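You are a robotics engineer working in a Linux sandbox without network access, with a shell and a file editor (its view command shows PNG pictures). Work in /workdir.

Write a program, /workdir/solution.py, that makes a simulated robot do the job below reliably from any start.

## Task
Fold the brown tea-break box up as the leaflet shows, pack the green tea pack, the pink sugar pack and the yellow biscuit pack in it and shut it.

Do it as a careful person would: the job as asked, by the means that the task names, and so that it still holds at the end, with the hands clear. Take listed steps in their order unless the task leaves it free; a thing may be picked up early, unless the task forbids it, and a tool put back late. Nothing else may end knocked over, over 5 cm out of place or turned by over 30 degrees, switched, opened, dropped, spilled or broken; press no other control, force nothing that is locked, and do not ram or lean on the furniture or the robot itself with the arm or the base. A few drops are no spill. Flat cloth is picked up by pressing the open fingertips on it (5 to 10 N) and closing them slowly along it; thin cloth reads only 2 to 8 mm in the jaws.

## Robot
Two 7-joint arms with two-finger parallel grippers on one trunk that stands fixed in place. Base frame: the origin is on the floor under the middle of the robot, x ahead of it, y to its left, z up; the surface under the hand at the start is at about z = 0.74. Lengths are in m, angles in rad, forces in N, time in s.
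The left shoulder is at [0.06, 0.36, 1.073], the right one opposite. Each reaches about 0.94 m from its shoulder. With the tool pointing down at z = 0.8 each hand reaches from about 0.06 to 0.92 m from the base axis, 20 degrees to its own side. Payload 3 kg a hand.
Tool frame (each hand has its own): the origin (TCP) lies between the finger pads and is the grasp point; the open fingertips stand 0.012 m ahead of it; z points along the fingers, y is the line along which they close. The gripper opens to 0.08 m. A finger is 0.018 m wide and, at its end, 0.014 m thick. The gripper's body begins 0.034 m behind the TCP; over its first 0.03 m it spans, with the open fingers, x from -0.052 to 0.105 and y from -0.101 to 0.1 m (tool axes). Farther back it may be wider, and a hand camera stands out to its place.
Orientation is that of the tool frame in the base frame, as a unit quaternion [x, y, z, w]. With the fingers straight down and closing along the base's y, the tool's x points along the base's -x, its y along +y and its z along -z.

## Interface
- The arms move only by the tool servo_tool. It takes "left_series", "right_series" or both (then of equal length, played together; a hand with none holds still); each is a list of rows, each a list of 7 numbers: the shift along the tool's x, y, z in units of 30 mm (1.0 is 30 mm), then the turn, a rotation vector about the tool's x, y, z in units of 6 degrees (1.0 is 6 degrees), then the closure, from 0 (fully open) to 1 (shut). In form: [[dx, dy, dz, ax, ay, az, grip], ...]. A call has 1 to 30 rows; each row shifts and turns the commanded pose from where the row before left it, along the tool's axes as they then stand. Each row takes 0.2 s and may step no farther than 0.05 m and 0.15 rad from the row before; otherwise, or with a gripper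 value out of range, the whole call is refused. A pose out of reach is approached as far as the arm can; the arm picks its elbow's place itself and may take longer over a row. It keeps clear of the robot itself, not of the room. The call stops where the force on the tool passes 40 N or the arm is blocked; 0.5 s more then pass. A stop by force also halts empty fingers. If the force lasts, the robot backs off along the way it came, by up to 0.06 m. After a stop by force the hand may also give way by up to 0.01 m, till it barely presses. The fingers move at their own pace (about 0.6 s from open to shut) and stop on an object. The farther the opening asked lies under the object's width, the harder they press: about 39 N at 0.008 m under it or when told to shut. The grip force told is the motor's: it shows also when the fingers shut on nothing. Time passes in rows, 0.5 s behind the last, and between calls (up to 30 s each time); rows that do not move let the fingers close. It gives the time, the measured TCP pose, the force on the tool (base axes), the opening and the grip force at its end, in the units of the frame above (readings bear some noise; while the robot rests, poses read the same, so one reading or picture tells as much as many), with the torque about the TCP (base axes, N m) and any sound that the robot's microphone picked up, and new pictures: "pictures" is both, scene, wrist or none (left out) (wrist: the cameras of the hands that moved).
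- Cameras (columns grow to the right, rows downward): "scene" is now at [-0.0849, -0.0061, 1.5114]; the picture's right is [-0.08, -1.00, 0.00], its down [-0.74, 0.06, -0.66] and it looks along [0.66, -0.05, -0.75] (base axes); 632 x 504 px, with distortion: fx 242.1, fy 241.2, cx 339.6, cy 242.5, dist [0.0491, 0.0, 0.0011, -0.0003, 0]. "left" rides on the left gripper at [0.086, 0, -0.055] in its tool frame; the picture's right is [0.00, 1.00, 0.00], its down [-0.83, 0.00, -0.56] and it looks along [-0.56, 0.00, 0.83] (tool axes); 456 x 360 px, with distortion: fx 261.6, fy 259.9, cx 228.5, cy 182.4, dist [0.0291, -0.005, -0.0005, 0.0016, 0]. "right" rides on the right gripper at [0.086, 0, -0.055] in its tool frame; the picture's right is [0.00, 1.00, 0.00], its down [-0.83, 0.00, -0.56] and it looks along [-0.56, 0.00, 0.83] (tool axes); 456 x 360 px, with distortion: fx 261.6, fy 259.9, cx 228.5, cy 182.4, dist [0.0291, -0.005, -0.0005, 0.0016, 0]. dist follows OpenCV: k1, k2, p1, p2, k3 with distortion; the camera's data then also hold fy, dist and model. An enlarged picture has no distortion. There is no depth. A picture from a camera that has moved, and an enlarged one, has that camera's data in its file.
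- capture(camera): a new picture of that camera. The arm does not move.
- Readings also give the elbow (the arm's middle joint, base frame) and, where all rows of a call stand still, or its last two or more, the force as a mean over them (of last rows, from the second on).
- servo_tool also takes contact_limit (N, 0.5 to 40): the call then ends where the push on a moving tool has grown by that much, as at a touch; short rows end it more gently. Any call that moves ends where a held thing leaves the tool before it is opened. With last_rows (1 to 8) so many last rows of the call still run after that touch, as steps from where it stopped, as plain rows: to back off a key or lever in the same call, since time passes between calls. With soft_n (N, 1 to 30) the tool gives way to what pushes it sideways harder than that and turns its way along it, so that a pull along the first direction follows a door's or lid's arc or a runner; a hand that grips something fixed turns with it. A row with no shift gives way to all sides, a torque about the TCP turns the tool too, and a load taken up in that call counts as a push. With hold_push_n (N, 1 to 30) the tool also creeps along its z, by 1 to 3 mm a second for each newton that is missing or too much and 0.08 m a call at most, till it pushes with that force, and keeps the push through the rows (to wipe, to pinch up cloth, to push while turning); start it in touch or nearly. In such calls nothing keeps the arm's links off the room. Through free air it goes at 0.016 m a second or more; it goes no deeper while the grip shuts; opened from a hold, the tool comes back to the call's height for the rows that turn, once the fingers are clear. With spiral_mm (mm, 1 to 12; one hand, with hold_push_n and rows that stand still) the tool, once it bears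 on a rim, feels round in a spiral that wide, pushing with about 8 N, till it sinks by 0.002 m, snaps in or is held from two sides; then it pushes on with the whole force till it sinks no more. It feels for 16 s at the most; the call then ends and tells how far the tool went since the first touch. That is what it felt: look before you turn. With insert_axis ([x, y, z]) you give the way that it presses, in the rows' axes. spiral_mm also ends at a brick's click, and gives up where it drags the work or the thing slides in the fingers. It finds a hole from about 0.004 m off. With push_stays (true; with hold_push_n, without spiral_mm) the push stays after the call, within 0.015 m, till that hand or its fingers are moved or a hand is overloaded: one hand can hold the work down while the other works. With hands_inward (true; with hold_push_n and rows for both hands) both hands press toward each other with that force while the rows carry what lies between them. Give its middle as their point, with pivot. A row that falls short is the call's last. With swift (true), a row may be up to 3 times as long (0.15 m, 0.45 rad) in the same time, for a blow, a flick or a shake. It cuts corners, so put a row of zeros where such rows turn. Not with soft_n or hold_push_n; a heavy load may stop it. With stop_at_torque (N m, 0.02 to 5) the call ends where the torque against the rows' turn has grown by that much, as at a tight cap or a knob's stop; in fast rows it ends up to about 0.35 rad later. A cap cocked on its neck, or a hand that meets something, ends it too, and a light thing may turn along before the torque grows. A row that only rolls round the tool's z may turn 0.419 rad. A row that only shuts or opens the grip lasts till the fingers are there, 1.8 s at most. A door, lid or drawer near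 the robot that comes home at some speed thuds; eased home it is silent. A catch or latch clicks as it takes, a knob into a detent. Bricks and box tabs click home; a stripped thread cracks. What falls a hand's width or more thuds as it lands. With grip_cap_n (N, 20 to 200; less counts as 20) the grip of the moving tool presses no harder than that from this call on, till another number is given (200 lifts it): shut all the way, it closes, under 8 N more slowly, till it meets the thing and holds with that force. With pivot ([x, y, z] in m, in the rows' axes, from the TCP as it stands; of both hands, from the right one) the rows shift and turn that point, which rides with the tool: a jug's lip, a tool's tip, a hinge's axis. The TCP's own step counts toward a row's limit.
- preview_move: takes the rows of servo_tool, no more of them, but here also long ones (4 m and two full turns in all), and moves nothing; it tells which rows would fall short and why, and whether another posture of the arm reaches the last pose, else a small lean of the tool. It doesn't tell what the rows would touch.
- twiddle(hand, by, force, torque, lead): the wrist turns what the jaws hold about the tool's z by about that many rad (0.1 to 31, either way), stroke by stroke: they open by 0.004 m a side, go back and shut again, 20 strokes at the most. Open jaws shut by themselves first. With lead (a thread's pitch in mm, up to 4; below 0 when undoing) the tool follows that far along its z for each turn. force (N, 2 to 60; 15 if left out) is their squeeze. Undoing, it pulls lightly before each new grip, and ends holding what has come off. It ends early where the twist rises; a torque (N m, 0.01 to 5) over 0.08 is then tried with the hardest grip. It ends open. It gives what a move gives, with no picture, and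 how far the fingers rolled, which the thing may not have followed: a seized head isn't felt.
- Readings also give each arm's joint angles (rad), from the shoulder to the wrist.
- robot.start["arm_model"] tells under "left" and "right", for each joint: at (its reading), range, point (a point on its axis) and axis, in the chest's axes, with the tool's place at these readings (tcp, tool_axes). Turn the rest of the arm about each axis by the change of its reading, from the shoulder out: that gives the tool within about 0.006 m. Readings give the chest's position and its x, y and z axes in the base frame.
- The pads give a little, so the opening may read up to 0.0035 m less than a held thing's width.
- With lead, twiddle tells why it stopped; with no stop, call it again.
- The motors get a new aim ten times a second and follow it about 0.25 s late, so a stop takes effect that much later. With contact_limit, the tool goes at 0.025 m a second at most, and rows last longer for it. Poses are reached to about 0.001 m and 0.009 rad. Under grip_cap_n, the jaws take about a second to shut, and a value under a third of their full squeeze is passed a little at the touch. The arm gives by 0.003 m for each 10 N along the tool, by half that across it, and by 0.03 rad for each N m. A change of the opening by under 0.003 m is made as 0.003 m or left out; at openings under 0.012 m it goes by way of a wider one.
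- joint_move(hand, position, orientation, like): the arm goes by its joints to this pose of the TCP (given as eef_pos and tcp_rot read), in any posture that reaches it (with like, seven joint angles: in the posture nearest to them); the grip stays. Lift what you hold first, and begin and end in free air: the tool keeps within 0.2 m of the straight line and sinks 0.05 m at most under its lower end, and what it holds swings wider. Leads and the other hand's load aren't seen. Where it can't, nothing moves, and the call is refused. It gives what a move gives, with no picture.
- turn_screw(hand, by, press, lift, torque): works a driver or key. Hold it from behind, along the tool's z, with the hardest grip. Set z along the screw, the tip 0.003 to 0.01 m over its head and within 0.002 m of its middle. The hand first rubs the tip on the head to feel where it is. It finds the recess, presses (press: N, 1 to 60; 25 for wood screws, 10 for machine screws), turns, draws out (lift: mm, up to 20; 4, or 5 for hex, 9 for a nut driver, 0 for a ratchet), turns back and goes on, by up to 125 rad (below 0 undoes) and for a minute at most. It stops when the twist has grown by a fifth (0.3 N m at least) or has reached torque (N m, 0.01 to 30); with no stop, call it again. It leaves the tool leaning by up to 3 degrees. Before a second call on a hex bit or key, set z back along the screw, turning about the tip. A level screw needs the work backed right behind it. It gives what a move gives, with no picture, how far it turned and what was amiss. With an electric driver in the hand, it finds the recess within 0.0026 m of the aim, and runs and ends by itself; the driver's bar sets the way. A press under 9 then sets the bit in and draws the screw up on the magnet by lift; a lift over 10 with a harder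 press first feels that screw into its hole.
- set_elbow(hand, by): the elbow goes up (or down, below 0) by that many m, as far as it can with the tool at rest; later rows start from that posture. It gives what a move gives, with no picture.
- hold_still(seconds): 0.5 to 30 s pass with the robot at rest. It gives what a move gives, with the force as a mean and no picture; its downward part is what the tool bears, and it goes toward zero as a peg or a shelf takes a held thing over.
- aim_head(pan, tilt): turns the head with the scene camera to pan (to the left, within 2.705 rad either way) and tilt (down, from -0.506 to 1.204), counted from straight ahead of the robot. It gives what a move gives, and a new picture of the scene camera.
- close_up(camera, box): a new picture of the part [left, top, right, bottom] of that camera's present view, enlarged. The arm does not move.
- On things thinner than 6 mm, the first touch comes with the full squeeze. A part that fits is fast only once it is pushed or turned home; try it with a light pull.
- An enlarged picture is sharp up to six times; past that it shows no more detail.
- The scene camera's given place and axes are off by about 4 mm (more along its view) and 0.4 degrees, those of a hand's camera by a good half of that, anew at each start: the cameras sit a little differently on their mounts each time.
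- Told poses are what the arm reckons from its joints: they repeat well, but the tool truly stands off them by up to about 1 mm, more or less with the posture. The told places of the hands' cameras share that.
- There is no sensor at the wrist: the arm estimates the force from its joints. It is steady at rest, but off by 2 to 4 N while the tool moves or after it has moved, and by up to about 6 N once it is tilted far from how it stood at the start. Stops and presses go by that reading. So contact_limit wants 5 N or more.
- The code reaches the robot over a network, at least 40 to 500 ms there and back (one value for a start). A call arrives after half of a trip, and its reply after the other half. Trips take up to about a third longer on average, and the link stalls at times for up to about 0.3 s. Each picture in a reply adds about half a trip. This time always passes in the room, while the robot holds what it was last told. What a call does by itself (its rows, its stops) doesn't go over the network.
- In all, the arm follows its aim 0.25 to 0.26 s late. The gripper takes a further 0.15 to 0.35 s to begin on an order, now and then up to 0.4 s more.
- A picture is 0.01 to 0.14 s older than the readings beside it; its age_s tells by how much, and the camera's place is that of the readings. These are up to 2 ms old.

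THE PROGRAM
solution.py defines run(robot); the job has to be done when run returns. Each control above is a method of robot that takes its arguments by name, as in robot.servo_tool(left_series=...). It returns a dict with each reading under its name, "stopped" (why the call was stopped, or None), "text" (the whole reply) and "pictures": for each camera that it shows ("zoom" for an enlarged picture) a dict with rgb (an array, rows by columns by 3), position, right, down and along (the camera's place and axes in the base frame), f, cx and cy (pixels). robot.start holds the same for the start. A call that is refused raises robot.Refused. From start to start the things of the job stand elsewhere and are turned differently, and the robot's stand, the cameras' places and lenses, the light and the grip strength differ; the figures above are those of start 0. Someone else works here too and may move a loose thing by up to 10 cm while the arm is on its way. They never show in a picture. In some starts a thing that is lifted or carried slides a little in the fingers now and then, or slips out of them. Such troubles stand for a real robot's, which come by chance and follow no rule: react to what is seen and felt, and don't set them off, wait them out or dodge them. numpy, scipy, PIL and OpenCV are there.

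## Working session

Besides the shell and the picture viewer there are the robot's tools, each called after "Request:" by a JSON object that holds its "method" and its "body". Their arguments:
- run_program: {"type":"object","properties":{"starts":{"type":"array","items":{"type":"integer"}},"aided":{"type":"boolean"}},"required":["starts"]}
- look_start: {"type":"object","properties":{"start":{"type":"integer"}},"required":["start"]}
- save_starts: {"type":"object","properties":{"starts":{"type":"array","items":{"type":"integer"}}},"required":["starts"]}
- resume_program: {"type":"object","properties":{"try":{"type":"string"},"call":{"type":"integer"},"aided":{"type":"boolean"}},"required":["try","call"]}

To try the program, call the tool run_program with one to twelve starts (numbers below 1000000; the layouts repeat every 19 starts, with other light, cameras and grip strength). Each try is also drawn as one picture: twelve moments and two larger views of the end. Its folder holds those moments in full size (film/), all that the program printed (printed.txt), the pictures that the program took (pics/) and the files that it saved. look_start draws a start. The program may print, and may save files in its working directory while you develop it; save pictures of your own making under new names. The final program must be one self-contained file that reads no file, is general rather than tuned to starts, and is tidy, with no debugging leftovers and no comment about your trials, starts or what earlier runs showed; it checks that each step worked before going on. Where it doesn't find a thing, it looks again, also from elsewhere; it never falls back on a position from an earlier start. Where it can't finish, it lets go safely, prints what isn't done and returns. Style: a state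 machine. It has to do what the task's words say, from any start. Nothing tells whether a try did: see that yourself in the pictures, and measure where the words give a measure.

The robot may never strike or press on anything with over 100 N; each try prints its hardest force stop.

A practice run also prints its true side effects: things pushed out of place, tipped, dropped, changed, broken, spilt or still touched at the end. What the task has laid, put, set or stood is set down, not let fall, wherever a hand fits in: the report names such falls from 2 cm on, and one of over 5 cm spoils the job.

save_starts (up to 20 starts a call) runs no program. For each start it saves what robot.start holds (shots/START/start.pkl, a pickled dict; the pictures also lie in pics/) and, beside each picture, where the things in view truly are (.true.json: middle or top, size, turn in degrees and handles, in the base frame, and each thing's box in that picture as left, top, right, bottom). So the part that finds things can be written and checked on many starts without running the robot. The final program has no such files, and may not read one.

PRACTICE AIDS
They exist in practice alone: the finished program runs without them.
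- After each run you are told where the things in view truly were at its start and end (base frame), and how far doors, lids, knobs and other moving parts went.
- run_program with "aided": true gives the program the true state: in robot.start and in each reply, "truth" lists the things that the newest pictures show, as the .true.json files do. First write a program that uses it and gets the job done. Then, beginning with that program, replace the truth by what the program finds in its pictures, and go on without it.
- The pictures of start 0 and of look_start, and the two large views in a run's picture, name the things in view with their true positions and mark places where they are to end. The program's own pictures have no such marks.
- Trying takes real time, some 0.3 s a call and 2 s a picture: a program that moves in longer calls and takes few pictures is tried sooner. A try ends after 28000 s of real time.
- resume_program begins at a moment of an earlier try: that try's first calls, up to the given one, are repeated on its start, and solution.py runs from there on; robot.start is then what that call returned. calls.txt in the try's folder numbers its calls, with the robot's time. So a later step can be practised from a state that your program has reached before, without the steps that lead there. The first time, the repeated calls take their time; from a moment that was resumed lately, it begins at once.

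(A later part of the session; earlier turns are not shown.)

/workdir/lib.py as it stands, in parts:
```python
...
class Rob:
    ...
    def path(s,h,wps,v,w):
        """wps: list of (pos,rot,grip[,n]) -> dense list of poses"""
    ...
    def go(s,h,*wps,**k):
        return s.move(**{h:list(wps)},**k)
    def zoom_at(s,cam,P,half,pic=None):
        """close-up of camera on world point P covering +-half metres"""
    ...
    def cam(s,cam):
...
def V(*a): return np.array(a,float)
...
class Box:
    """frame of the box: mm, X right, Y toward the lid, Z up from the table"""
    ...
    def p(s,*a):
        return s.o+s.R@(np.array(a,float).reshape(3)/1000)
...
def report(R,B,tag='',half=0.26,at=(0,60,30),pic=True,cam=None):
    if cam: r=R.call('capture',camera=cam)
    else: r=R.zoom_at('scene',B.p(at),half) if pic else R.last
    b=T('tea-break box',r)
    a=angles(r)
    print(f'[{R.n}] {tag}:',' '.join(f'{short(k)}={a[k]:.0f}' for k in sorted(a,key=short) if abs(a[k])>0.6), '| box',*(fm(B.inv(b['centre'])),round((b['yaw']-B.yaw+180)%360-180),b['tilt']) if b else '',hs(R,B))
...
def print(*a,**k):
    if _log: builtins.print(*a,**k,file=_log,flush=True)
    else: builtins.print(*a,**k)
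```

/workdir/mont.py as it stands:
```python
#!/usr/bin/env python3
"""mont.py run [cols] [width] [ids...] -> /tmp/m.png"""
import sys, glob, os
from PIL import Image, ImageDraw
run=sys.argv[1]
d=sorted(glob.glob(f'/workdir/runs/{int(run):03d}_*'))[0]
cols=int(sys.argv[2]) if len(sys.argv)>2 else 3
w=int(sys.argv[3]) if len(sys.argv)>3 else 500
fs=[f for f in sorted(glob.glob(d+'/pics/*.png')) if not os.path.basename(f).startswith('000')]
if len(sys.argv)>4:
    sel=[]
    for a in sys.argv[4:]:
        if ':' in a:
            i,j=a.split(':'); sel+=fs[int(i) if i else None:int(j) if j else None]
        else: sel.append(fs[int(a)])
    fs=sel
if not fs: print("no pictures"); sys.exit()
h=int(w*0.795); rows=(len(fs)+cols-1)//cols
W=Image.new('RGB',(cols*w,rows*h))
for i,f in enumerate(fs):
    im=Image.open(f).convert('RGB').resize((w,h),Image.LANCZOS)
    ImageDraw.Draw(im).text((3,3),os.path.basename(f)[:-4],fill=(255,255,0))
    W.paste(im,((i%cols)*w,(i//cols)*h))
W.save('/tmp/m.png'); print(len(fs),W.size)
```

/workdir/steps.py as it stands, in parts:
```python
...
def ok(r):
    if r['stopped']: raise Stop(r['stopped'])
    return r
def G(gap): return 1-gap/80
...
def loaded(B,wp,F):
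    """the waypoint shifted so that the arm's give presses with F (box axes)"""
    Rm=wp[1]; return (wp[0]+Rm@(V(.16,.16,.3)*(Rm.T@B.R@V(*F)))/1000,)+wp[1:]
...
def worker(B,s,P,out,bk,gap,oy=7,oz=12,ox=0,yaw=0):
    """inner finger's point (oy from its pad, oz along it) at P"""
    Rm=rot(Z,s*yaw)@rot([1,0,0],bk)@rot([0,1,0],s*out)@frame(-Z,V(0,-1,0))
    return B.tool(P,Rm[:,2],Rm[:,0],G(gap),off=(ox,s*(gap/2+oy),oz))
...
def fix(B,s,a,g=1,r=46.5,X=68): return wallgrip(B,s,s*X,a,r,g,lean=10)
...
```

View /tmp/m.png

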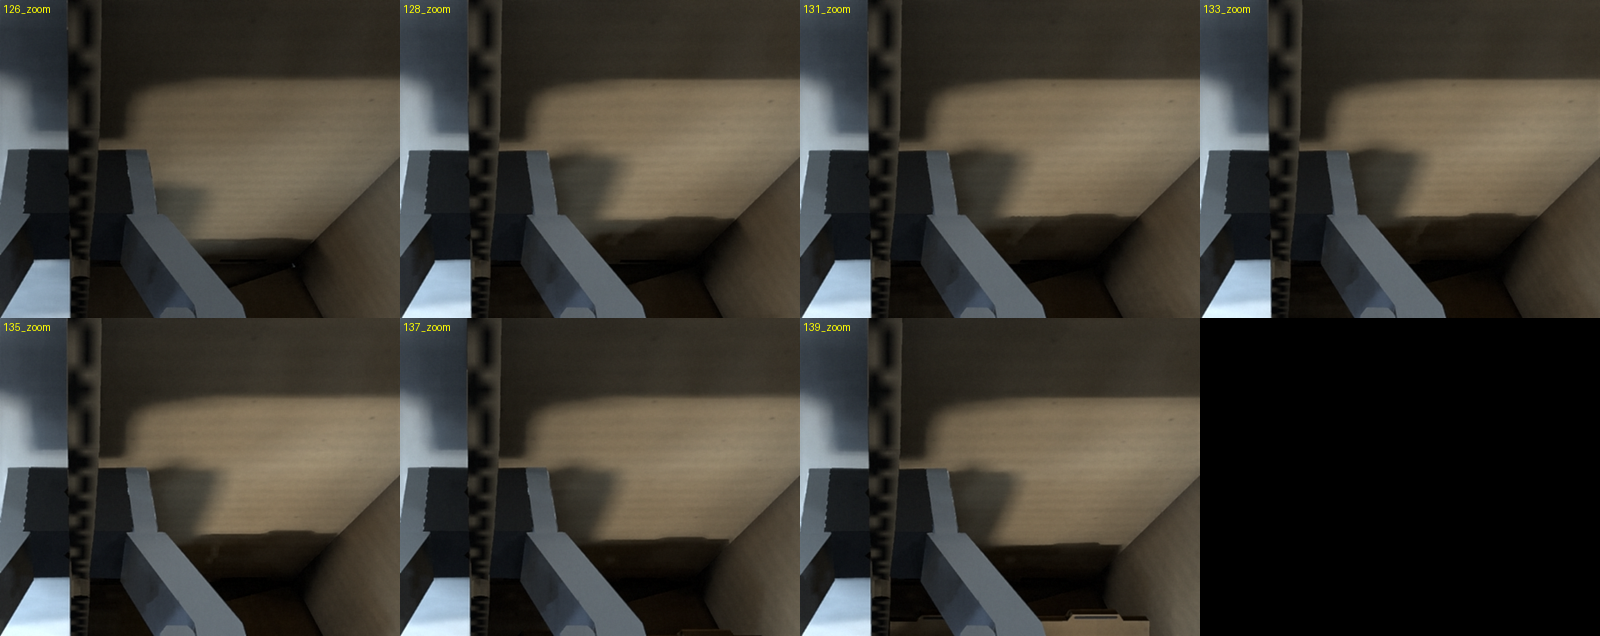

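```bash
cd /workdir; ls; cat lib.py
```

```text
__pycache__
cams.pkl
earsim.py
last.sh
lay.py
lib.py
model.py
mont.py
over.py
pics
runs
shots
solution.py
start0
steps.py
t.py
t2.py
tops.py
viz.py
import numpy as np, time, pickle, cv2
from scipy.spatial.transform import Rotation as Rot, Slerp
from PIL import Image
np.set_printoptions(precision=1, suppress=True, linewidth=200)
HANDS=('left','right')
def unit(v):
    v=np.asarray(v,float); return v/np.linalg.norm(v)
def frame(z, x):
    """tool rotation with fingers along z and camera side (tool x) toward x"""
    z=unit(z); x=np.asarray(x,float); x=unit(x-z*(x@z))
    return np.column_stack([x,np.cross(z,x),z])
def rot(axis,deg):
    return Rot.from_rotvec(unit(axis)*np.radians(deg)).as_matrix()
DOWN=frame([0,0,-1],[-1,0,0])
def T(name, r):
    for t in r.get('truth', []):
        if t['name'].endswith(name): return t
class Rob:
    def __init__(s, robot):
        s.robot=robot; s.r=robot.start; s.last=robot.start
        s.grip={h: float(np.clip(1-s.r[h+'_finger_gap']/0.08,0,1)) for h in HANDS}
        for h in HANDS:
            if s.r[h+'_grip_force']>5: s.grip[h]=1.0
        s.n=0; s.cmd={}
        s.sync()
    def sync(s,*hands):
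        for h in hands or HANDS: s.cmd[h]=(s.pos(h),s.rot(h))
    def press(s,h,n,rows=6,**k):
        r=s.call('servo_tool',**{h+'_series':[[0,0,0,0,0,0,s.grip[h]]]*rows},hold_push_n=n,push_stays=True,**k); s.sync(h); return r
    def pos(s,h): return np.array(s.r[h+'_eef_pos'],float)
    def rot(s,h): return Rot.from_quat(s.r[h+'_tcp_rot']).as_matrix()
    def force(s,h): return np.array(s.r[h+'_wrist_force'],float)
    def call(s,name,**k):
        r=getattr(s.robot,name)(**k); s.n+=1; s.last=r
        if 'left_eef_pos' in r: s.r=r
        return r
    def path(s,h,wps,v,w):
        """wps: list of (pos,rot,grip[,n]) -> dense list of poses"""
        (p,R),g=s.cmd[h],s.grip[h]; out=[]
        for wp in wps:
            p1,R1,g1=wp[:3]
            p1=p if p1 is None else np.asarray(p1,float); R1=R if R1 is None else R1; g1=g if g1 is None else g1
            rv=Rot.from_matrix(R.T@R1).as_rotvec()
            n=max(1,int(np.ceil(np.linalg.norm(p1-p)/(v*0.2)-1e-6)),int(np.ceil(np.linalg.norm(rv)/(w*0.2)-1e-6)))
            if len(wp)>3: n=max(n,wp[3])
            for i in range(1,n+1):
                out.append((p+(p1-p)*i/n, R@Rot.from_rotvec(rv*i/n).as_matrix(), g1))
            p,R,g=p1,R1,g1
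        return out
    def play(s,paths,**k):
        n=max(len(p) for p in paths.values())
        paths={h:p+[p[-1]]*(n-len(p)) for h,p in paths.items()}
        pics=k.pop('pictures',None)
        nc=int(np.ceil(n/29)); per=int(np.ceil(n/nc))
        for i in range(0,n,per):
            args={}
            for h,pa in paths.items():
                p,R=s.cmd[h]; rows=[]
                for p1,R1,g in pa[i:i+per]:
                    d=R.T@(p1-p); rv=Rot.from_matrix(R.T@R1).as_rotvec()
                    d*=min(1,0.0495/max(1e-9,np.linalg.norm(d))); rv*=min(1,0.148/max(1e-9,np.linalg.norm(rv)))
                    rows.append([*map(float,d/0.03),*map(float,rv/np.radians(6)),float(g)])
                    p=p+R@d; R=R@Rot.from_rotvec(rv).as_matrix(); s.grip[h]=g
                args[h+'_series']=rows; s.cmd[h]=(p,R)
            if pics and i+per>=n: args['pictures']=pics
            r=s.call('servo_tool',**args,**k)
            for h in paths:
                e=np.linalg.norm(s.pos(h)-s.cmd[h][0]); a=Rot.from_matrix(s.rot(h).T@s.cmd[h][1]).magnitude()
                extra=[(kk,r[kk]) for kk in r if 'short' in kk or 'reach' in kk or 'note' in kk or 'limit' in kk]
                if (e>0.013 or a>0.1) and not r['stopped']:
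                    print(f'  OFF {h} {e*1000:.0f}mm {np.degrees(a):.0f}deg', np.round(r[h+'_joint angles'],2).tolist(), r['text'].split('head pan')[-1][20:], [kk for kk in r if kk not in s.robot.start]); s.sync(h)
                elif extra: print('  ',extra)
            if r['stopped']:
                print('  STOPPED:',r['stopped'][:150]); s.sync(*paths); break
        snd=[ (kk,r[kk]) for kk in r if 'sound' in kk or 'hear' in kk]
        if snd: print('  ',snd)
        return r
    def move(s,left=None,right=None,v=0.2,w=0.65,**k):
        paths={h:s.path(h,wp,v,w) for h,wp in (('left',left),('right',right)) if wp}
        return s.play(paths,**k)
    def go(s,h,*wps,**k):
        return s.move(**{h:list(wps)},**k)
    def zoom_at(s,cam,P,half,pic=None):
        """close-up of camera on world point P covering +-half metres"""
        c=s.cam(cam); d=np.asarray(P)-c['position']; z=d@c['along']
        x,y=d@c['right']/z,d@c['down']/z; k=1+c['dist'][0]*(x*x+y*y)
        u,v=c['cx']+c['f']*x*k,c['cy']+c['fy']*y*k
        H,W=c['rgb'].shape[:2]; hw=min(c['f']*half/z,W/2-1); hh=hw*H/W
        u=np.clip(u,hw,W-hw); v=np.clip(v,hh,H-hh)
        r=s.call('close_up',camera=cam,box=[int(u-hw),int(v-hh),int(u+hw),int(v+hh)])
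        return r
    def cam(s,cam):
        if not hasattr(s,'pics'):
            s.pics={}
            try: s.pics=pickle.load(open('/workdir/cams.pkl','rb'))
            except Exception: pass
        if cam in s.robot.start.get('pictures',{}) and s.robot.start['t']==0 and not getattr(s,'saved',0):
            s.pics=dict(s.robot.start['pictures']); s.saved=1
            try: pickle.dump(s.pics,open('/workdir/cams.pkl','wb'))
            except Exception as e: print('cannot save',e)
        c=dict(s.pics[cam])
        if cam!='scene':
            R=s.rot(cam); c['position']=s.pos(cam)+R@np.array([0.086,0,-0.055])
            c['right']=R@np.array([0,1.,0]); c['down']=R@np.array([-0.8265,0,-0.563]); c['along']=R@np.array([-0.563,0,0.8265])
        return c
def angles(r):
    ts={t['name'][20:]:t for t in r.get('truth',[]) if 'now' in t and 'tea-break' in t['name']}
    a={k:t['now'] for k,t in ts.items()}
    b=T('tea-break box',r)
    if b:
        ey=V(-sd(b['yaw']),cd(b['yaw']),0)
        for wall,sg,kids in (('back wall',1,('left back ear','right back ear')),('front wall',-1,('left front ear','right front ear'))):
            for k in kids:
                if wall not in a and k in ts:
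                    ax=np.array(ts[k]['axis'])*(1 if k[0]=='l' else -1)*sg
                    a[wall]=np.degrees(np.arctan2(ax[2],ax@ey*sg))
    return a
def V(*a): return np.array(a,float)
def sd(a): return np.sin(np.radians(a))
def cd(a): return np.cos(np.radians(a))
TABLE=0.74
class Box:
    """frame of the box: mm, X right, Y toward the lid, Z up from the table"""
    def __init__(s,x,y,yaw):
        s.o=V(x,y,TABLE); s.yaw=yaw; s.R=rot([0,0,1],yaw)
    def p(s,*a):
        return s.o+s.R@(np.array(a,float).reshape(3)/1000)
    def inv(s,P): return s.R.T@(np.asarray(P)-s.o)*1000
    def tool(s,tip,z,x,g=None,off=(0,0,12),n=None):
        """waypoint which puts tool point off (mm) at tip"""
        R=s.R@frame(z,x); w=(s.p(tip)-R@np.array(off)/1000,R,g)
        return w if n is None else w+(n,)
def truebox(r):
    b=T('tea-break box',r)
    if b is None: return None
    return Box(b['centre'][0],b['centre'][1],b['yaw'])
SH={'left':'l','right':'r','front':'F','back':'B','ear':'e','outer':'O','inner':'I','wall':'','top':'T','lid':'L','wing':'w','tuck':'Tuck','flap':''}
def short(n): return ''.join(SH.get(w,w) for w in n.split())
def report(R,B,tag='',half=0.26,at=(0,60,30),pic=True,cam=None):
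    if cam: r=R.call('capture',camera=cam)
    else: r=R.zoom_at('scene',B.p(at),half) if pic else R.last
    b=T('tea-break box',r)
    a=angles(r)
    print(f'[{R.n}] {tag}:',' '.join(f'{short(k)}={a[k]:.0f}' for k in sorted(a,key=short) if abs(a[k])>0.6), '| box',*(fm(B.inv(b['centre'])),round((b['yaw']-B.yaw+180)%360-180),b['tilt']) if b else '',hs(R,B))
def fm(v,k=0): return '('+','.join(f'{x:.{k}f}' for x in v)+')'
def hs(R,B):
    return ' '.join(f"| {h[0]}{fm(B.inv(R.pos(h)+R.rot(h)[:,2]*0.012),1)} F{fm(B.R.T@R.force(h))}"+(f" g{R.r[h+'_finger_gap']*1000:.1f}" if R.r[h+'_finger_gap']>0.0003 else '') for h in HANDS)+f" e{R.r['right_elbow'][1]:.2f}" 
def hands(R,B,tag=''):
    print(f'[{R.n}]',tag,hs(R,B))
import builtins
_log=open('log.txt','w') if __import__('os').path.exists('.link') else None
def print(*a,**k):
    if _log: builtins.print(*a,**k,file=_log,flush=True)
    else: builtins.print(*a,**k)
```

```bash
cd /workdir; cat steps.py; echo ------; cat solution.py; echo -----; tail -20 runs/043_start1/calls.txt; cat last.sh
```

```text
from lib import *
Z=V(0,0,1)
HAND={-1:'left',1:'right'}
class Stop(Exception): pass
def ok(r):
    if r['stopped']: raise Stop(r['stopped'])
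    return r
def G(gap): return 1-gap/80
def tipat(B,P,z,x,g,ox=0,oy=None):
    """waypoint with the finger tip's point (ox, lowest y edge or oy) at P"""
    Rm=frame(z,x)
    if oy is None: oy=0 if abs(Rm[2,1])<0.02 else -np.sign(Rm[2,1])*(14+40*(1-g))
    return B.tool(P,z,x,g,off=(ox,oy,12))
def press(R,h,P,top=3,depth=6.5,high=70):
    ok(R.go(h,P(high),P(top+13))); ok(R.go(h,P(top+3),v=0.04)); ok(R.go(h,P(top-depth),v=0.012))
def loaded(B,wp,F):
    """the waypoint shifted so that the arm's give presses with F (box axes)"""
    Rm=wp[1]; return (wp[0]+Rm@(V(.16,.16,.3)*(Rm.T@B.R@V(*F)))/1000,)+wp[1:]
def pin_flap(R,B,s,h,X=222,lean=30):
    P=lambda z: tipat(B,(s*X,0,z),V(-s*sd(lean),0,-cd(lean)),V(s,0,0),0,ox=9)
    press(R,h,P); return P
def jaw(B,P,z,x,gap,side,depth=0):
    """waypoint that puts the pad of the finger lying toward side at P, depth mm above its end"""
    ys=np.sign(frame(z,x)[:,1]@side)
    return B.tool(P,z,x,G(gap),off=(0,ys*gap/2,12-depth))
def back(a): return V(0,sd(a),-cd(a))
def up(wp,d): return (wp[0]+Z*d/1000,)+wp[1:]
def front_wall(R,B,s,rep):
    """s: side of the lifting hand"""
    h=HAND[s]; o=HAND[-s]
    P=lambda z: tipat(B,(-s*20,97,z),back(-32),V(0,-1,0),0,ox=-9)
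    def E(y,z,lean=3,gap=80,depth=0,X=45): return jaw(B,(s*X,y,z),back(lean),V(s,0,0),gap,V(0,-1,0),depth)
    def A(a,b,**k): return E(59-179.5*cd(a)+b,179.5*sd(a),**k)
    ok(R.move(**{o:[P(70),P(16)],h:[E(-126,70),E(-126,14)]}))
    ok(R.move(**{o:[P(6)],h:[E(-126,4)]},v=0.04)); ok(R.move(**{o:[loaded(B,P(3),(0,-4,-28))],h:[E(-126,-0.5)]},v=0.012)); hands(R,B)
    f0=R.force(h); b=2.0; log=[]
    def A(a,b,**k): return E(59-(179.5-b)*cd(a),(179.5-b)*sd(a),**k)
    for a in (0,0,2,5,9,14,20,26,32):
        ok(R.go(h,A(a,b,lean=3+0.4*a),v=np.interp(a,[0,14],[0.012,0.05])))
        n=(R.force(h)-f0)@B.R@V(0,-cd(a),sd(a)); log.append(f'{a}:{b:.1f}/{n:.1f}'); b+=np.clip((6.5-n)/4,-1,1.5)
    print(*log); rep('32')
    if angles(R.last).get('back wall',0)<20: return
    R.call('hold_still',seconds=4)
    b-=2.5
    ok(R.go(h,A(24,b,lean=16),A(17,b-3,lean=18),A(12,-16,lean=20),A(9,-12,lean=20,depth=20),v=0.08)); rep('rest')
    ok(R.go(h,A(9,b,lean=20,depth=20),v=0.03))
    ok(R.go(h,A(16,b,lean=20,depth=21),A(24,b,lean=20,depth=22),A(32,b,lean=21,depth=24),A(39,b,lean=22,depth=25),v=0.05)); rep('39')
    K=lambda g: A(39,b,lean=22,gap=g,depth=25)
    ok(R.go(h,*[K(g)+(1,) for g in (72,64,56,48,40,32,24,16,8,0)],K(0)+(3,))); rep('closed')
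    if R.r[h+'_finger_gap']<0.0005: return
    ok(R.go(o,P(10),v=0.02)); ok(R.go(o,P(70),(B.p(-s*240,40,200),DOWN,0))); rep('unpinned')
    def D(t,a):
        w=wallgrip(B,s,45,a,50,1); return (w[0]+B.R@V(0,118*(1-cd(t)),118*sd(t))/1000,)+w[1:]
    ok(R.go(h,D(30,72),D(23,80),D(15,88),D(4,90),v=0.08)); rep('down')
    R.go(h,up(D(0,90),-6),contact_limit=6); rep('touch')
def wallgrip(B,s,X,a,r,g,lean=0,hand=None):
    """TCP on the front wall's mid plane at angle a, r from the hinge"""
    Rw=rot([-1,0,0],a-90); Rh=rot([-1,0,0],(a if hand is None else hand)-90)
    return B.tool(V(X,-59,1.5)+Rw@V(0,0,r),Rh@V(-s*sd(lean),0,-cd(lean)),Rh@V(s,0,0),g,off=(0,0,0))
def set_front(R,B,B2,s,X,r,rep):
    h=HAND[s]
    W=lambda Bx,a,g=1,d=0: up(wallgrip(Bx,s,X,a,r,g),d)
    ok(R.go(h,W(B,90,d=0.5),W(B2,90,d=0.5),v=0.08,w=0.4)); rep('dragged',B2)
    ok(R.go(h,W(B2,100),W(B2,110),W(B2,120),v=0.08,w=0.4)); rep('120',B2)
    R.call('hold_still',seconds=7); rep('held',B2)
    ok(R.go(h,W(B2,105),W(B2,90),W(B2,75),W(B2,75,G(30))+(4,),W(B2,80,G(30),70),v=0.1)); rep('released',B2)
def back_wall(R,B,s,a0,rep,top=143):
    h=HAND[s]
    n=unit([s*0.34,0.94,0]); t=V(n[1],-n[0],0)*s
    def E(a,b,dz=0):
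        r=np.interp(a,[50,90],[158.5,145]); z=-sd(22)*t-cd(22)*Z
        return B.tool(V(s*120,59+r*cd(a)+1.5*sd(a),1.0+r*sd(a)+dz)-b*n,z,t,1,off=(9,s*14,12))
    P=lambda z: tipat(B,(-s*222,0,z),V(s*sd(15),0,-cd(15)),V(-s,0,0),0,ox=9)
    o=HAND[-s]
    ok(R.move(**{o:[P(70),P(16)],h:[up(E(a0,-14),110),E(a0,-14,-12)]})); ok(R.go(o,P(6),v=0.04)); ok(R.go(o,loaded(B,P(3),(0,0,-22)),v=0.012))
    ok(R.go(h,E(a0,3,-12),v=0.03)); rep('in')
    ok(R.go(h,*[E(a,3,-12) for a in (a0+8,30,40)],v=0.06)); rep('40')
    ok(R.go(h,*[E(a,3,-12*(a<65)) for a in range(50,top,10)],E(top,3),v=0.12)); rep('top')
    R.call('hold_still',seconds=8); rep('held')
    ok(R.go(h,*[E(a,3) for a in range(top-10,80,-10)],E(70,0),v=0.2)); rep('released')
def worker(B,s,P,out,bk,gap,oy=7,oz=12,ox=0,yaw=0):
    """inner finger's point (oy from its pad, oz along it) at P"""
    Rm=rot(Z,s*yaw)@rot([1,0,0],bk)@rot([0,1,0],s*out)@frame(-Z,V(0,-1,0))
    return B.tool(P,Rm[:,2],Rm[:,0],G(gap),off=(ox,s*(gap/2+oy),oz))
def earpt(s,e,wall,phi,ra,r=38):
    """e=-1 front, +1 back"""
    a=V(0,e*cd(wall),sd(wall)); n=V(0,-e*sd(wall),cd(wall))
    return V(s*100,e*59,1.5)+ra*a+r*(cd(phi)*V(s,0,0)+sd(phi)*n)
def shift(wp,B,*d): return (wp[0]+B.R@V(*d)/1000,)+wp[1:]
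def along(wp,d): return (wp[0]+wp[1][:,2]*d/1000,)+wp[1:]
def here(R,h,g=None): return (R.cmd[h][0],R.cmd[h][1],g)
def fix(B,s,a,g=1,r=46.5,X=68): return wallgrip(B,s,s*X,a,r,g,lean=10)
def take_front(R,B,s,a=68):
    h=HAND[s]
    ok(R.go(h,along(fix(B,s,a,G(40)),-60))); ok(R.go(h,fix(B,s,a,G(40)),v=0.08)); ok(R.go(h,fix(B,s,a)+(6,)))
BACK_EAR=[(-15,80,60,36,38),(-19,76,38,36,38),(-20,61,38,36,38),(-3,55,38,36,24),(17,50,37,36,8),(42,44,36,36,0),(70,41,36,36,0),(100,40,36,36,4),(126,40,36,36,8)]
FRONT_EAR=[(-34,46,90,10,0),(-34,46,34,10,0),(-15,42,34,10,0),(15,38,34,8,0),(45,38,34,5,0),(75,38,34,0,0),(100,38,34,0,0),(120,38,34,0,0)]
def ear(R,B,s,e,wall,rep,hold=5):
    h=HAND[s]
    W=[worker(B,s,earpt(s,e,wall,p,ra,r),0,bk,80,yaw=y) for p,r,ra,bk,y in (FRONT_EAR if e<0 else BACK_EAR)]
    ok(R.go(h,W[0])); ok(R.go(h,*W[1:3],v=0.1)); rep('at ear')
    ok(R.go(h,*W[3:],v=0.08,w=0.5)); rep('top')
    R.call('hold_still',seconds=hold)
    ok(R.go(h,W[-2],W[-3],W[-4],shift(W[-4],B,s*50,-10,50),v=0.15)); rep('released')
def nudge(R,B,s,rep):
    h=HAND[s]
    N=lambda y,z: worker(B,s,V(s*108,y,z),0,25,0,oy=0)
    ok(R.go(h,N(14,85))); ok(R.go(h,N(20,62),N(18,50),v=0.05)); rep('nudged')
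    ok(R.go(h,N(20,62),v=0.03)); ok(R.go(h,N(10,90))); rep('left')
def roll(R,B,s,rep,Yc=-30):
    h=HAND[s]; o=HAND[-s]; gap=42
    def W(x,z,out=0,gap=gap,oy=14): return worker(B,s,V(s*x,Yc,z),out,0,gap,oy=oy)
    ok(R.move(**{h:[W(243,70),W(243,20)]})); ok(R.move(**{h:[W(243,4)],o:[up(fix(B,-s,83),22)]},v=0.05)); rep('tilted')
    f0=R.force(h); x=236; log=[]
    for i in range(8):
        ok(R.go(h,W(x,4),v=0.02)); n=(R.force(h)-f0)@B.R@V(s,0,0); log.append(f'{x:.1f}/{n:.1f}')
        if n>3.5: break
        x-=1.5
    print(*log)
    ok(R.move(**{h:[W(x-1,4),W(x-2.5,4)],o:[up(fix(B,-s,82),11),loaded(B,fix(B,-s,80),(0,0,-15))]},v=0.03)); rep('down')
    ok(R.go(h,W(x-6,14),W(x-13,30),W(205,56),v=0.05)); rep('lead')
    ok(R.go(h,W(180,82),W(150,98),W(125,104),v=0.06)); rep('up')
    ok(R.move(**{o:[fix(B,-s,85),loaded(B,fix(B,-s,90),(0,0,-15))],h:[W(116,105),W(110,106)]},v=0.05)); rep('F90')
    def C(b,r=38,**k): return W(102+r*cd(b),68+r*sd(b),**k)
    ok(R.go(h,C(90),C(105),C(120),C(135),v=0.06)); rep('135')
    ok(R.go(h,C(150),C(165),C(180),v=0.06)); rep('180')
    def S(x,z,gap): return worker(B,s,V(s*(x-gap/2),Yc,z),0,0,gap,oy=0)
    ok(R.go(h,S(97,62,42),S(92,54,42),v=0.03)); rep('54')
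    ok(R.go(h,S(87,44,42),v=0.03)); rep('44')
    ok(R.go(h,S(86,32,42),v=0.03)); rep('32')
    ok(R.go(h,S(90,32,34)+(2,),S(94,32,26)+(2,))); rep('26')
    ok(R.go(h,S(97,32,18)+(2,),S(100,32,10)+(2,))); rep('10')
    r=ok(R.go(h,S(100,32,0)+(5,))); rep('0')
    ok(R.go(h,S(100,32,40)+(5,))); rep('open')
------
import sys; sys.path.insert(0,'/workdir')
from steps import *
def run(robot):
    R=Rob(robot); R.cam('scene')
    B=Box(.53,0.05,-90); s=1; h='right'
    R.cmd['left']=loaded(B,fix(B,-1,90),(0,0,-15))[:2]
    def rep(tag):
        R.zoom_at('left',B.p(90,0,45),0.09); report(R,B,tag,pic=False)
    def S(x,z,gap): return worker(B,s,V(s*(x-gap/2),-30,z),0,0,gap,oy=0)
    try:
        rep('135')
        ok(R.go(h,S(100,90,42),S(86,84,42),v=0.04)); rep('a')
        ok(R.go(h,S(83,76,42),v=0.03)); rep('b')
        ok(R.go(h,S(83,68,42),v=0.03)); rep('c')
        ok(R.go(h,S(83,60,42),v=0.03)); rep('d')
        ok(R.go(h,S(84,52,42),v=0.03)); rep('e')
        ok(R.go(h,S(84,44,42),v=0.03)); rep('f')
    except Stop: pass
-----
93 150.4 s close_up
94 153.0 s servo_tool
95 153.1 s close_up
96 154.2 s servo_tool
97 154.2 s close_up
98 155.7 s servo_tool
99 155.8 s close_up
100 155.9 s close_up
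101 157.4 s servo_tool
102 157.5 s close_up
103 158.5 s servo_tool
104 158.6 s close_up
105 159.6 s servo_tool
106 159.7 s close_up
107 160.7 s servo_tool
108 160.8 s close_up
109 161.8 s servo_tool
110 161.9 s close_up
111 163.0 s servo_tool
112 163.0 s close_up
#!/bin/bash
# last.sh [cols width ids...]: log of the newest run, and a montage
d=$(ls -d /workdir/runs/* | tail -1); echo $d; cat $d/log.txt; n=$(basename $d | cut -c1-3)
if [ -n "$1" ]; then python3 /workdir/mont.py $((10#$n)) "$@"; fi
```

```bash
cd /workdir; cat > solution.py <<'EOF'
import sys; sys.path.insert(0,'/workdir')
from steps import *
def run(robot):
    R=Rob(robot); R.cam('scene')
    B=Box(.53,0.05,-90); s=1; h='right'
    R.cmd['left']=loaded(B,fix(B,-1,90),(0,0,-15))[:2]
    def rep(tag):
        R.zoom_at('left',B.p(90,0,25),0.09); report(R,B,tag,pic=False)
    def S(x,z,gap): return worker(B,s,V(s*(x-gap/2),-30,z),0,0,gap,oy=0)
    try:
        R.cmd['right']=S(84,44,42)[:2]; R.grip['right']=G(42)
        ok(R.go(h,S(85,32,42),v=0.03)); rep('32')
        ok(R.go(h,S(89,32,34)+(2,),S(93,32,26)+(2,))); rep('26')
        ok(R.go(h,S(97,32,18)+(2,),S(99,32,14)+(2,))); rep('14')
        r=ok(R.go(h,S(100,32,0)+(5,))); rep('0'); print(r['text'][-600:])
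        ok(R.go(h,S(100,32,40)+(5,))); rep('open')
        ok(R.go(h,S(100,110,40))); rep('up'); report(R,B,'end')
    except Stop: pass
EOF
```

```text
(no output)
```

Request:
{"method": "resume_program", "body": {"try": "043_start1", "call": 112, "aided": true}}

```text
start 1: the program ran to its end; ended at 173 s after 13 calls; force stops 0; side effects: tea mailer front is still touched; picture: runs/044_start1/film.png
truly, at the start (base frame, m): brown tea-break box middle [0.456, 0.022, 0.741], turned -88.0 degrees; green tea pack middle [0.764, 0.262, 0.749], turned 165.0 degrees; brown tea-break box inside top [0.46, 0.022, 0.743], turned -88.0 degrees; pink sugar pack middle [0.527, -0.311, 0.748], turned -104.0 degrees; yellow biscuit pack middle [0.62, -0.225, 0.749], turned 92.0 degrees; brown tea-break box right lid wing middle [0.639, -0.088, 0.741], turned to 0.0 degrees (shut 90.0, open 0.0); brown tea-break box right inner wall middle [0.462, -0.182, 0.741], turned to 0.0 degrees (shut 90.0, open 0.0); brown tea-break box right back ear middle [0.549, -0.102, 0.741], turned to 0.0 degrees (shut 90.0, open 0.0); brown tea-break box left back ear middle [0.541, 0.15, 0.741], turned to 0.0 degrees (shut 90.0, open 0.0); brown tea-break box right wall top middle [0.461, -0.148, 0.741], turned to 0.0 degrees (shut 90.0, open 0.0); brown tea-break box left lid wing middle [0.633, 0.142, 0.741], turned to 0.0 degrees (shut 90.0, open 0.0); brown tea-break box left outer wall middle [0.452, 0.157, 0.741], turned to -0.0 degrees (shut 90.0, open 0.0); brown tea-break box left wall top middle [0.451, 0.191, 0.741], turned to 0.0 degrees (shut 90.0, open 0.0); brown tea-break box back wall middle [0.547, 0.024, 0.741], turned to -0.0 degrees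 (shut 90.0, open 0.0); brown tea-break box right outer wall middle [0.46, -0.113, 0.741], turned to -0.0 degrees (shut 90.0, open 0.0); brown tea-break box left inner wall middle [0.45, 0.226, 0.741], turned to 0.0 degrees (shut 90.0, open 0.0)
truly, at the end (base frame, m): brown tea-break box middle [0.531, 0.049, 0.741], turned -90.0 degrees; brown tea-break box inside top [0.535, 0.049, 0.743], turned -90.0 degrees; pink sugar pack middle [0.527, -0.311, 0.748], turned -104.0 degrees; yellow biscuit pack middle [0.622, -0.225, 0.749], turned 90.0 degrees; brown tea-break box left front ear middle [0.471, 0.174, 0.772], turned to -0.0 degrees (shut 90.0, open 0.0); brown tea-break box right inner wall middle [0.531, -0.069, 0.812], turned to 65.1 degrees (shut 90.0, open 0.0); brown tea-break box front wall middle [0.472, 0.048, 0.773], turned to 89.3 degrees (shut 90.0, open 0.0); brown tea-break box right wall top middle [0.532, -0.095, 0.793], turned to 35.0 degrees (shut 90.0, open 0.0); brown tea-break box right front ear middle [0.498, -0.053, 0.772], turned to 86.2 degrees (shut 90.0, open 0.0); brown tea-break box right lid wing middle [0.598, -0.066, 0.862], turned to 8.1 degrees (shut 90.0, open 0.0); brown tea-break box left outer wall middle [0.53, 0.184, 0.742], turned to 0.1 degrees (shut 90.0, open 0.0); brown tea-break box right outer wall middle [0.531, -0.075, 0.766], turned to 50.0 degrees (shut 90.0, open 0.0); brown tea-break box right back ear middle [0.571, -0.057, 0.776], turned to 78.1 degrees (shut 90.0, open 0.0); brown tea-break box left wall top middle [0.53, 0.218, 0.742], turned to -0.2 degrees (shut 90.0, open 0.0); brown tea-break box left back ear middle [0.595, 0.175, 0.771], turned to -1.1 degrees (shut 90.0, open 0.0); brown tea-break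 box lid middle [0.601, 0.049, 0.861], turned to 10.7 degrees (shut 90.0, open 0.0)
truly, parts that move: brown tea-break box right lid wing turns from 90 (shut) to 0 (open) degrees: 0 at the start, 0 to 8.1 on the way, 8.1 at the end; brown tea-break box right inner wall turns from 90 (shut) to 0 (open) degrees: 0 at the start, 0 to 115.8 on the way, 65.1 at the end; brown tea-break box right back ear turns from 90 (shut) to 0 (open) degrees: 0 at the start, 0 to 99.4 on the way, 78.1 at the end; brown tea-break box left back ear turns from 90 (shut) to 0 (open) degrees: 0 at the start, -1.1 to 0 on the way, -1.1 at the end; brown tea-break box right wall top turns from 90 (shut) to 0 (open) degrees: 0 at the start, 0 to 66.8 on the way, 35 at the end; brown tea-break box left lid wing turns from 90 (shut) to 0 (open) degrees: 0 at the start, 0 to 0 on the way, 0 at the end; brown tea-break box left outer wall turns from 90 (shut) to 0 (open) degrees: -0 at the start, -0 to 0.1 on the way, 0.1 at the end; brown tea-break box left wall top turns from 90 (shut) to 0 (open) degrees: 0 at the start, -0.2 to 0 on the way, -0.2 at the end
```

```bash
cd /workdir; ./last.sh 3 520
```

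```text
/workdir/runs/044_start1
[2] 32: B=77 F=90 rBe=90 rFe=89 rI=87 rLw=8 rO=88 rT=51 | box (0,1,1) 1 0 | l(-64.0,-59.2,30.8) F(-1,-3,7) g2.9 | r(85.1,-29.3,32.8) F(-2,-1,4) g42.8 e-0.20
[4] 26: B=78 F=90 rBe=89 rFe=90 rI=108 rLw=8 rO=89 rT=43 | box (1,1,1) 0 0 | l(-63.6,-59.1,30.8) F(-0,-3,9) g2.9 | r(92.0,-29.8,32.5) F(-3,0,3) g28.4 e-0.20
[6] 14: B=78 F=89 rBe=89 rFe=90 rI=115 rLw=8 rO=90 rT=44 | box (2,1,1) 0 0 | l(-62.2,-59.0,30.8) F(3,-2,8) g2.9 | r(96.7,-30.0,32.5) F(-8,-2,2) g21.2 e-0.20
[8] 0: B=79 F=89 rBe=89 rFe=90 rI=116 rLw=8 rO=90 rT=48 | box (2,1,1) 0 0 | l(-62.1,-59.0,30.8) F(4,-2,7) g2.9 | r(98.2,-29.9,32.2) F(-5,-3,4) g18.4 e-0.20
.311, 2.494, 0.183, 0.161, -1.269]
left_elbow: [0.2511, 0.296, 1.3299]
right_eef_pos: [0.5001, -0.0483, 0.7842]
right_tcp_rot: [-0.003, 1.0, 0.003, 0.001]
right_wrist_force: [-2.6, 4.7, 3.6]
right_wrist_torque: [-0.21, -0.13, -0.15]
right_finger_gap: 0.0184
right_grip_force: 21.6
right_joint angles: [0.841, 0.51, -0.199, 2.232, 0.255, 0.414, 0.428]
right_elbow: [0.2221, -0.2029, 1.3089]
right joints allow a turn about the tool's z of: [0.698, -4.887]
chest position: [-0.0003, -0.0001, 1.0731]
chest axes: [[1.0, 0.0, 0.0002], [0.0, 1.0, 0.0], [-0.0002, 0.0, 1.0]]
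head pan, tilt: [-0.056, 0.846]
[10] open: B=80 F=89 rBe=89 rFe=90 rI=102 rLw=8 rO=89 rT=49 | box (2,1,2) 0 0 | l(-62.5,-59.0,30.7) F(3,-2,7) g2.9 | r(98.6,-30.2,32.0) F(-2,-2,2) g40.0 e-0.20
[12] up: B=80 F=89 L=11 rBe=78 rFe=86 rI=65 rLw=8 rO=50 rT=35 | box (1,1,1) 0 0 | l(-63.0,-58.8,30.2) F(2,-1,5) g2.9 | r(100.3,-29.7,109.4) F(-0,-1,-0) g40.0 e-0.24
[13] end: B=80 F=89 L=11 rBe=78 rFe=86 rI=65 rLw=8 rO=50 rT=35 | box (1,1,1) 0 0 | l(-63.0,-58.8,30.2) F(2,-1,5) g2.9 | r(100.3,-29.7,109.4) F(-0,-1,-0) g40.0 e-0.24
8 (1560, 1239)
```

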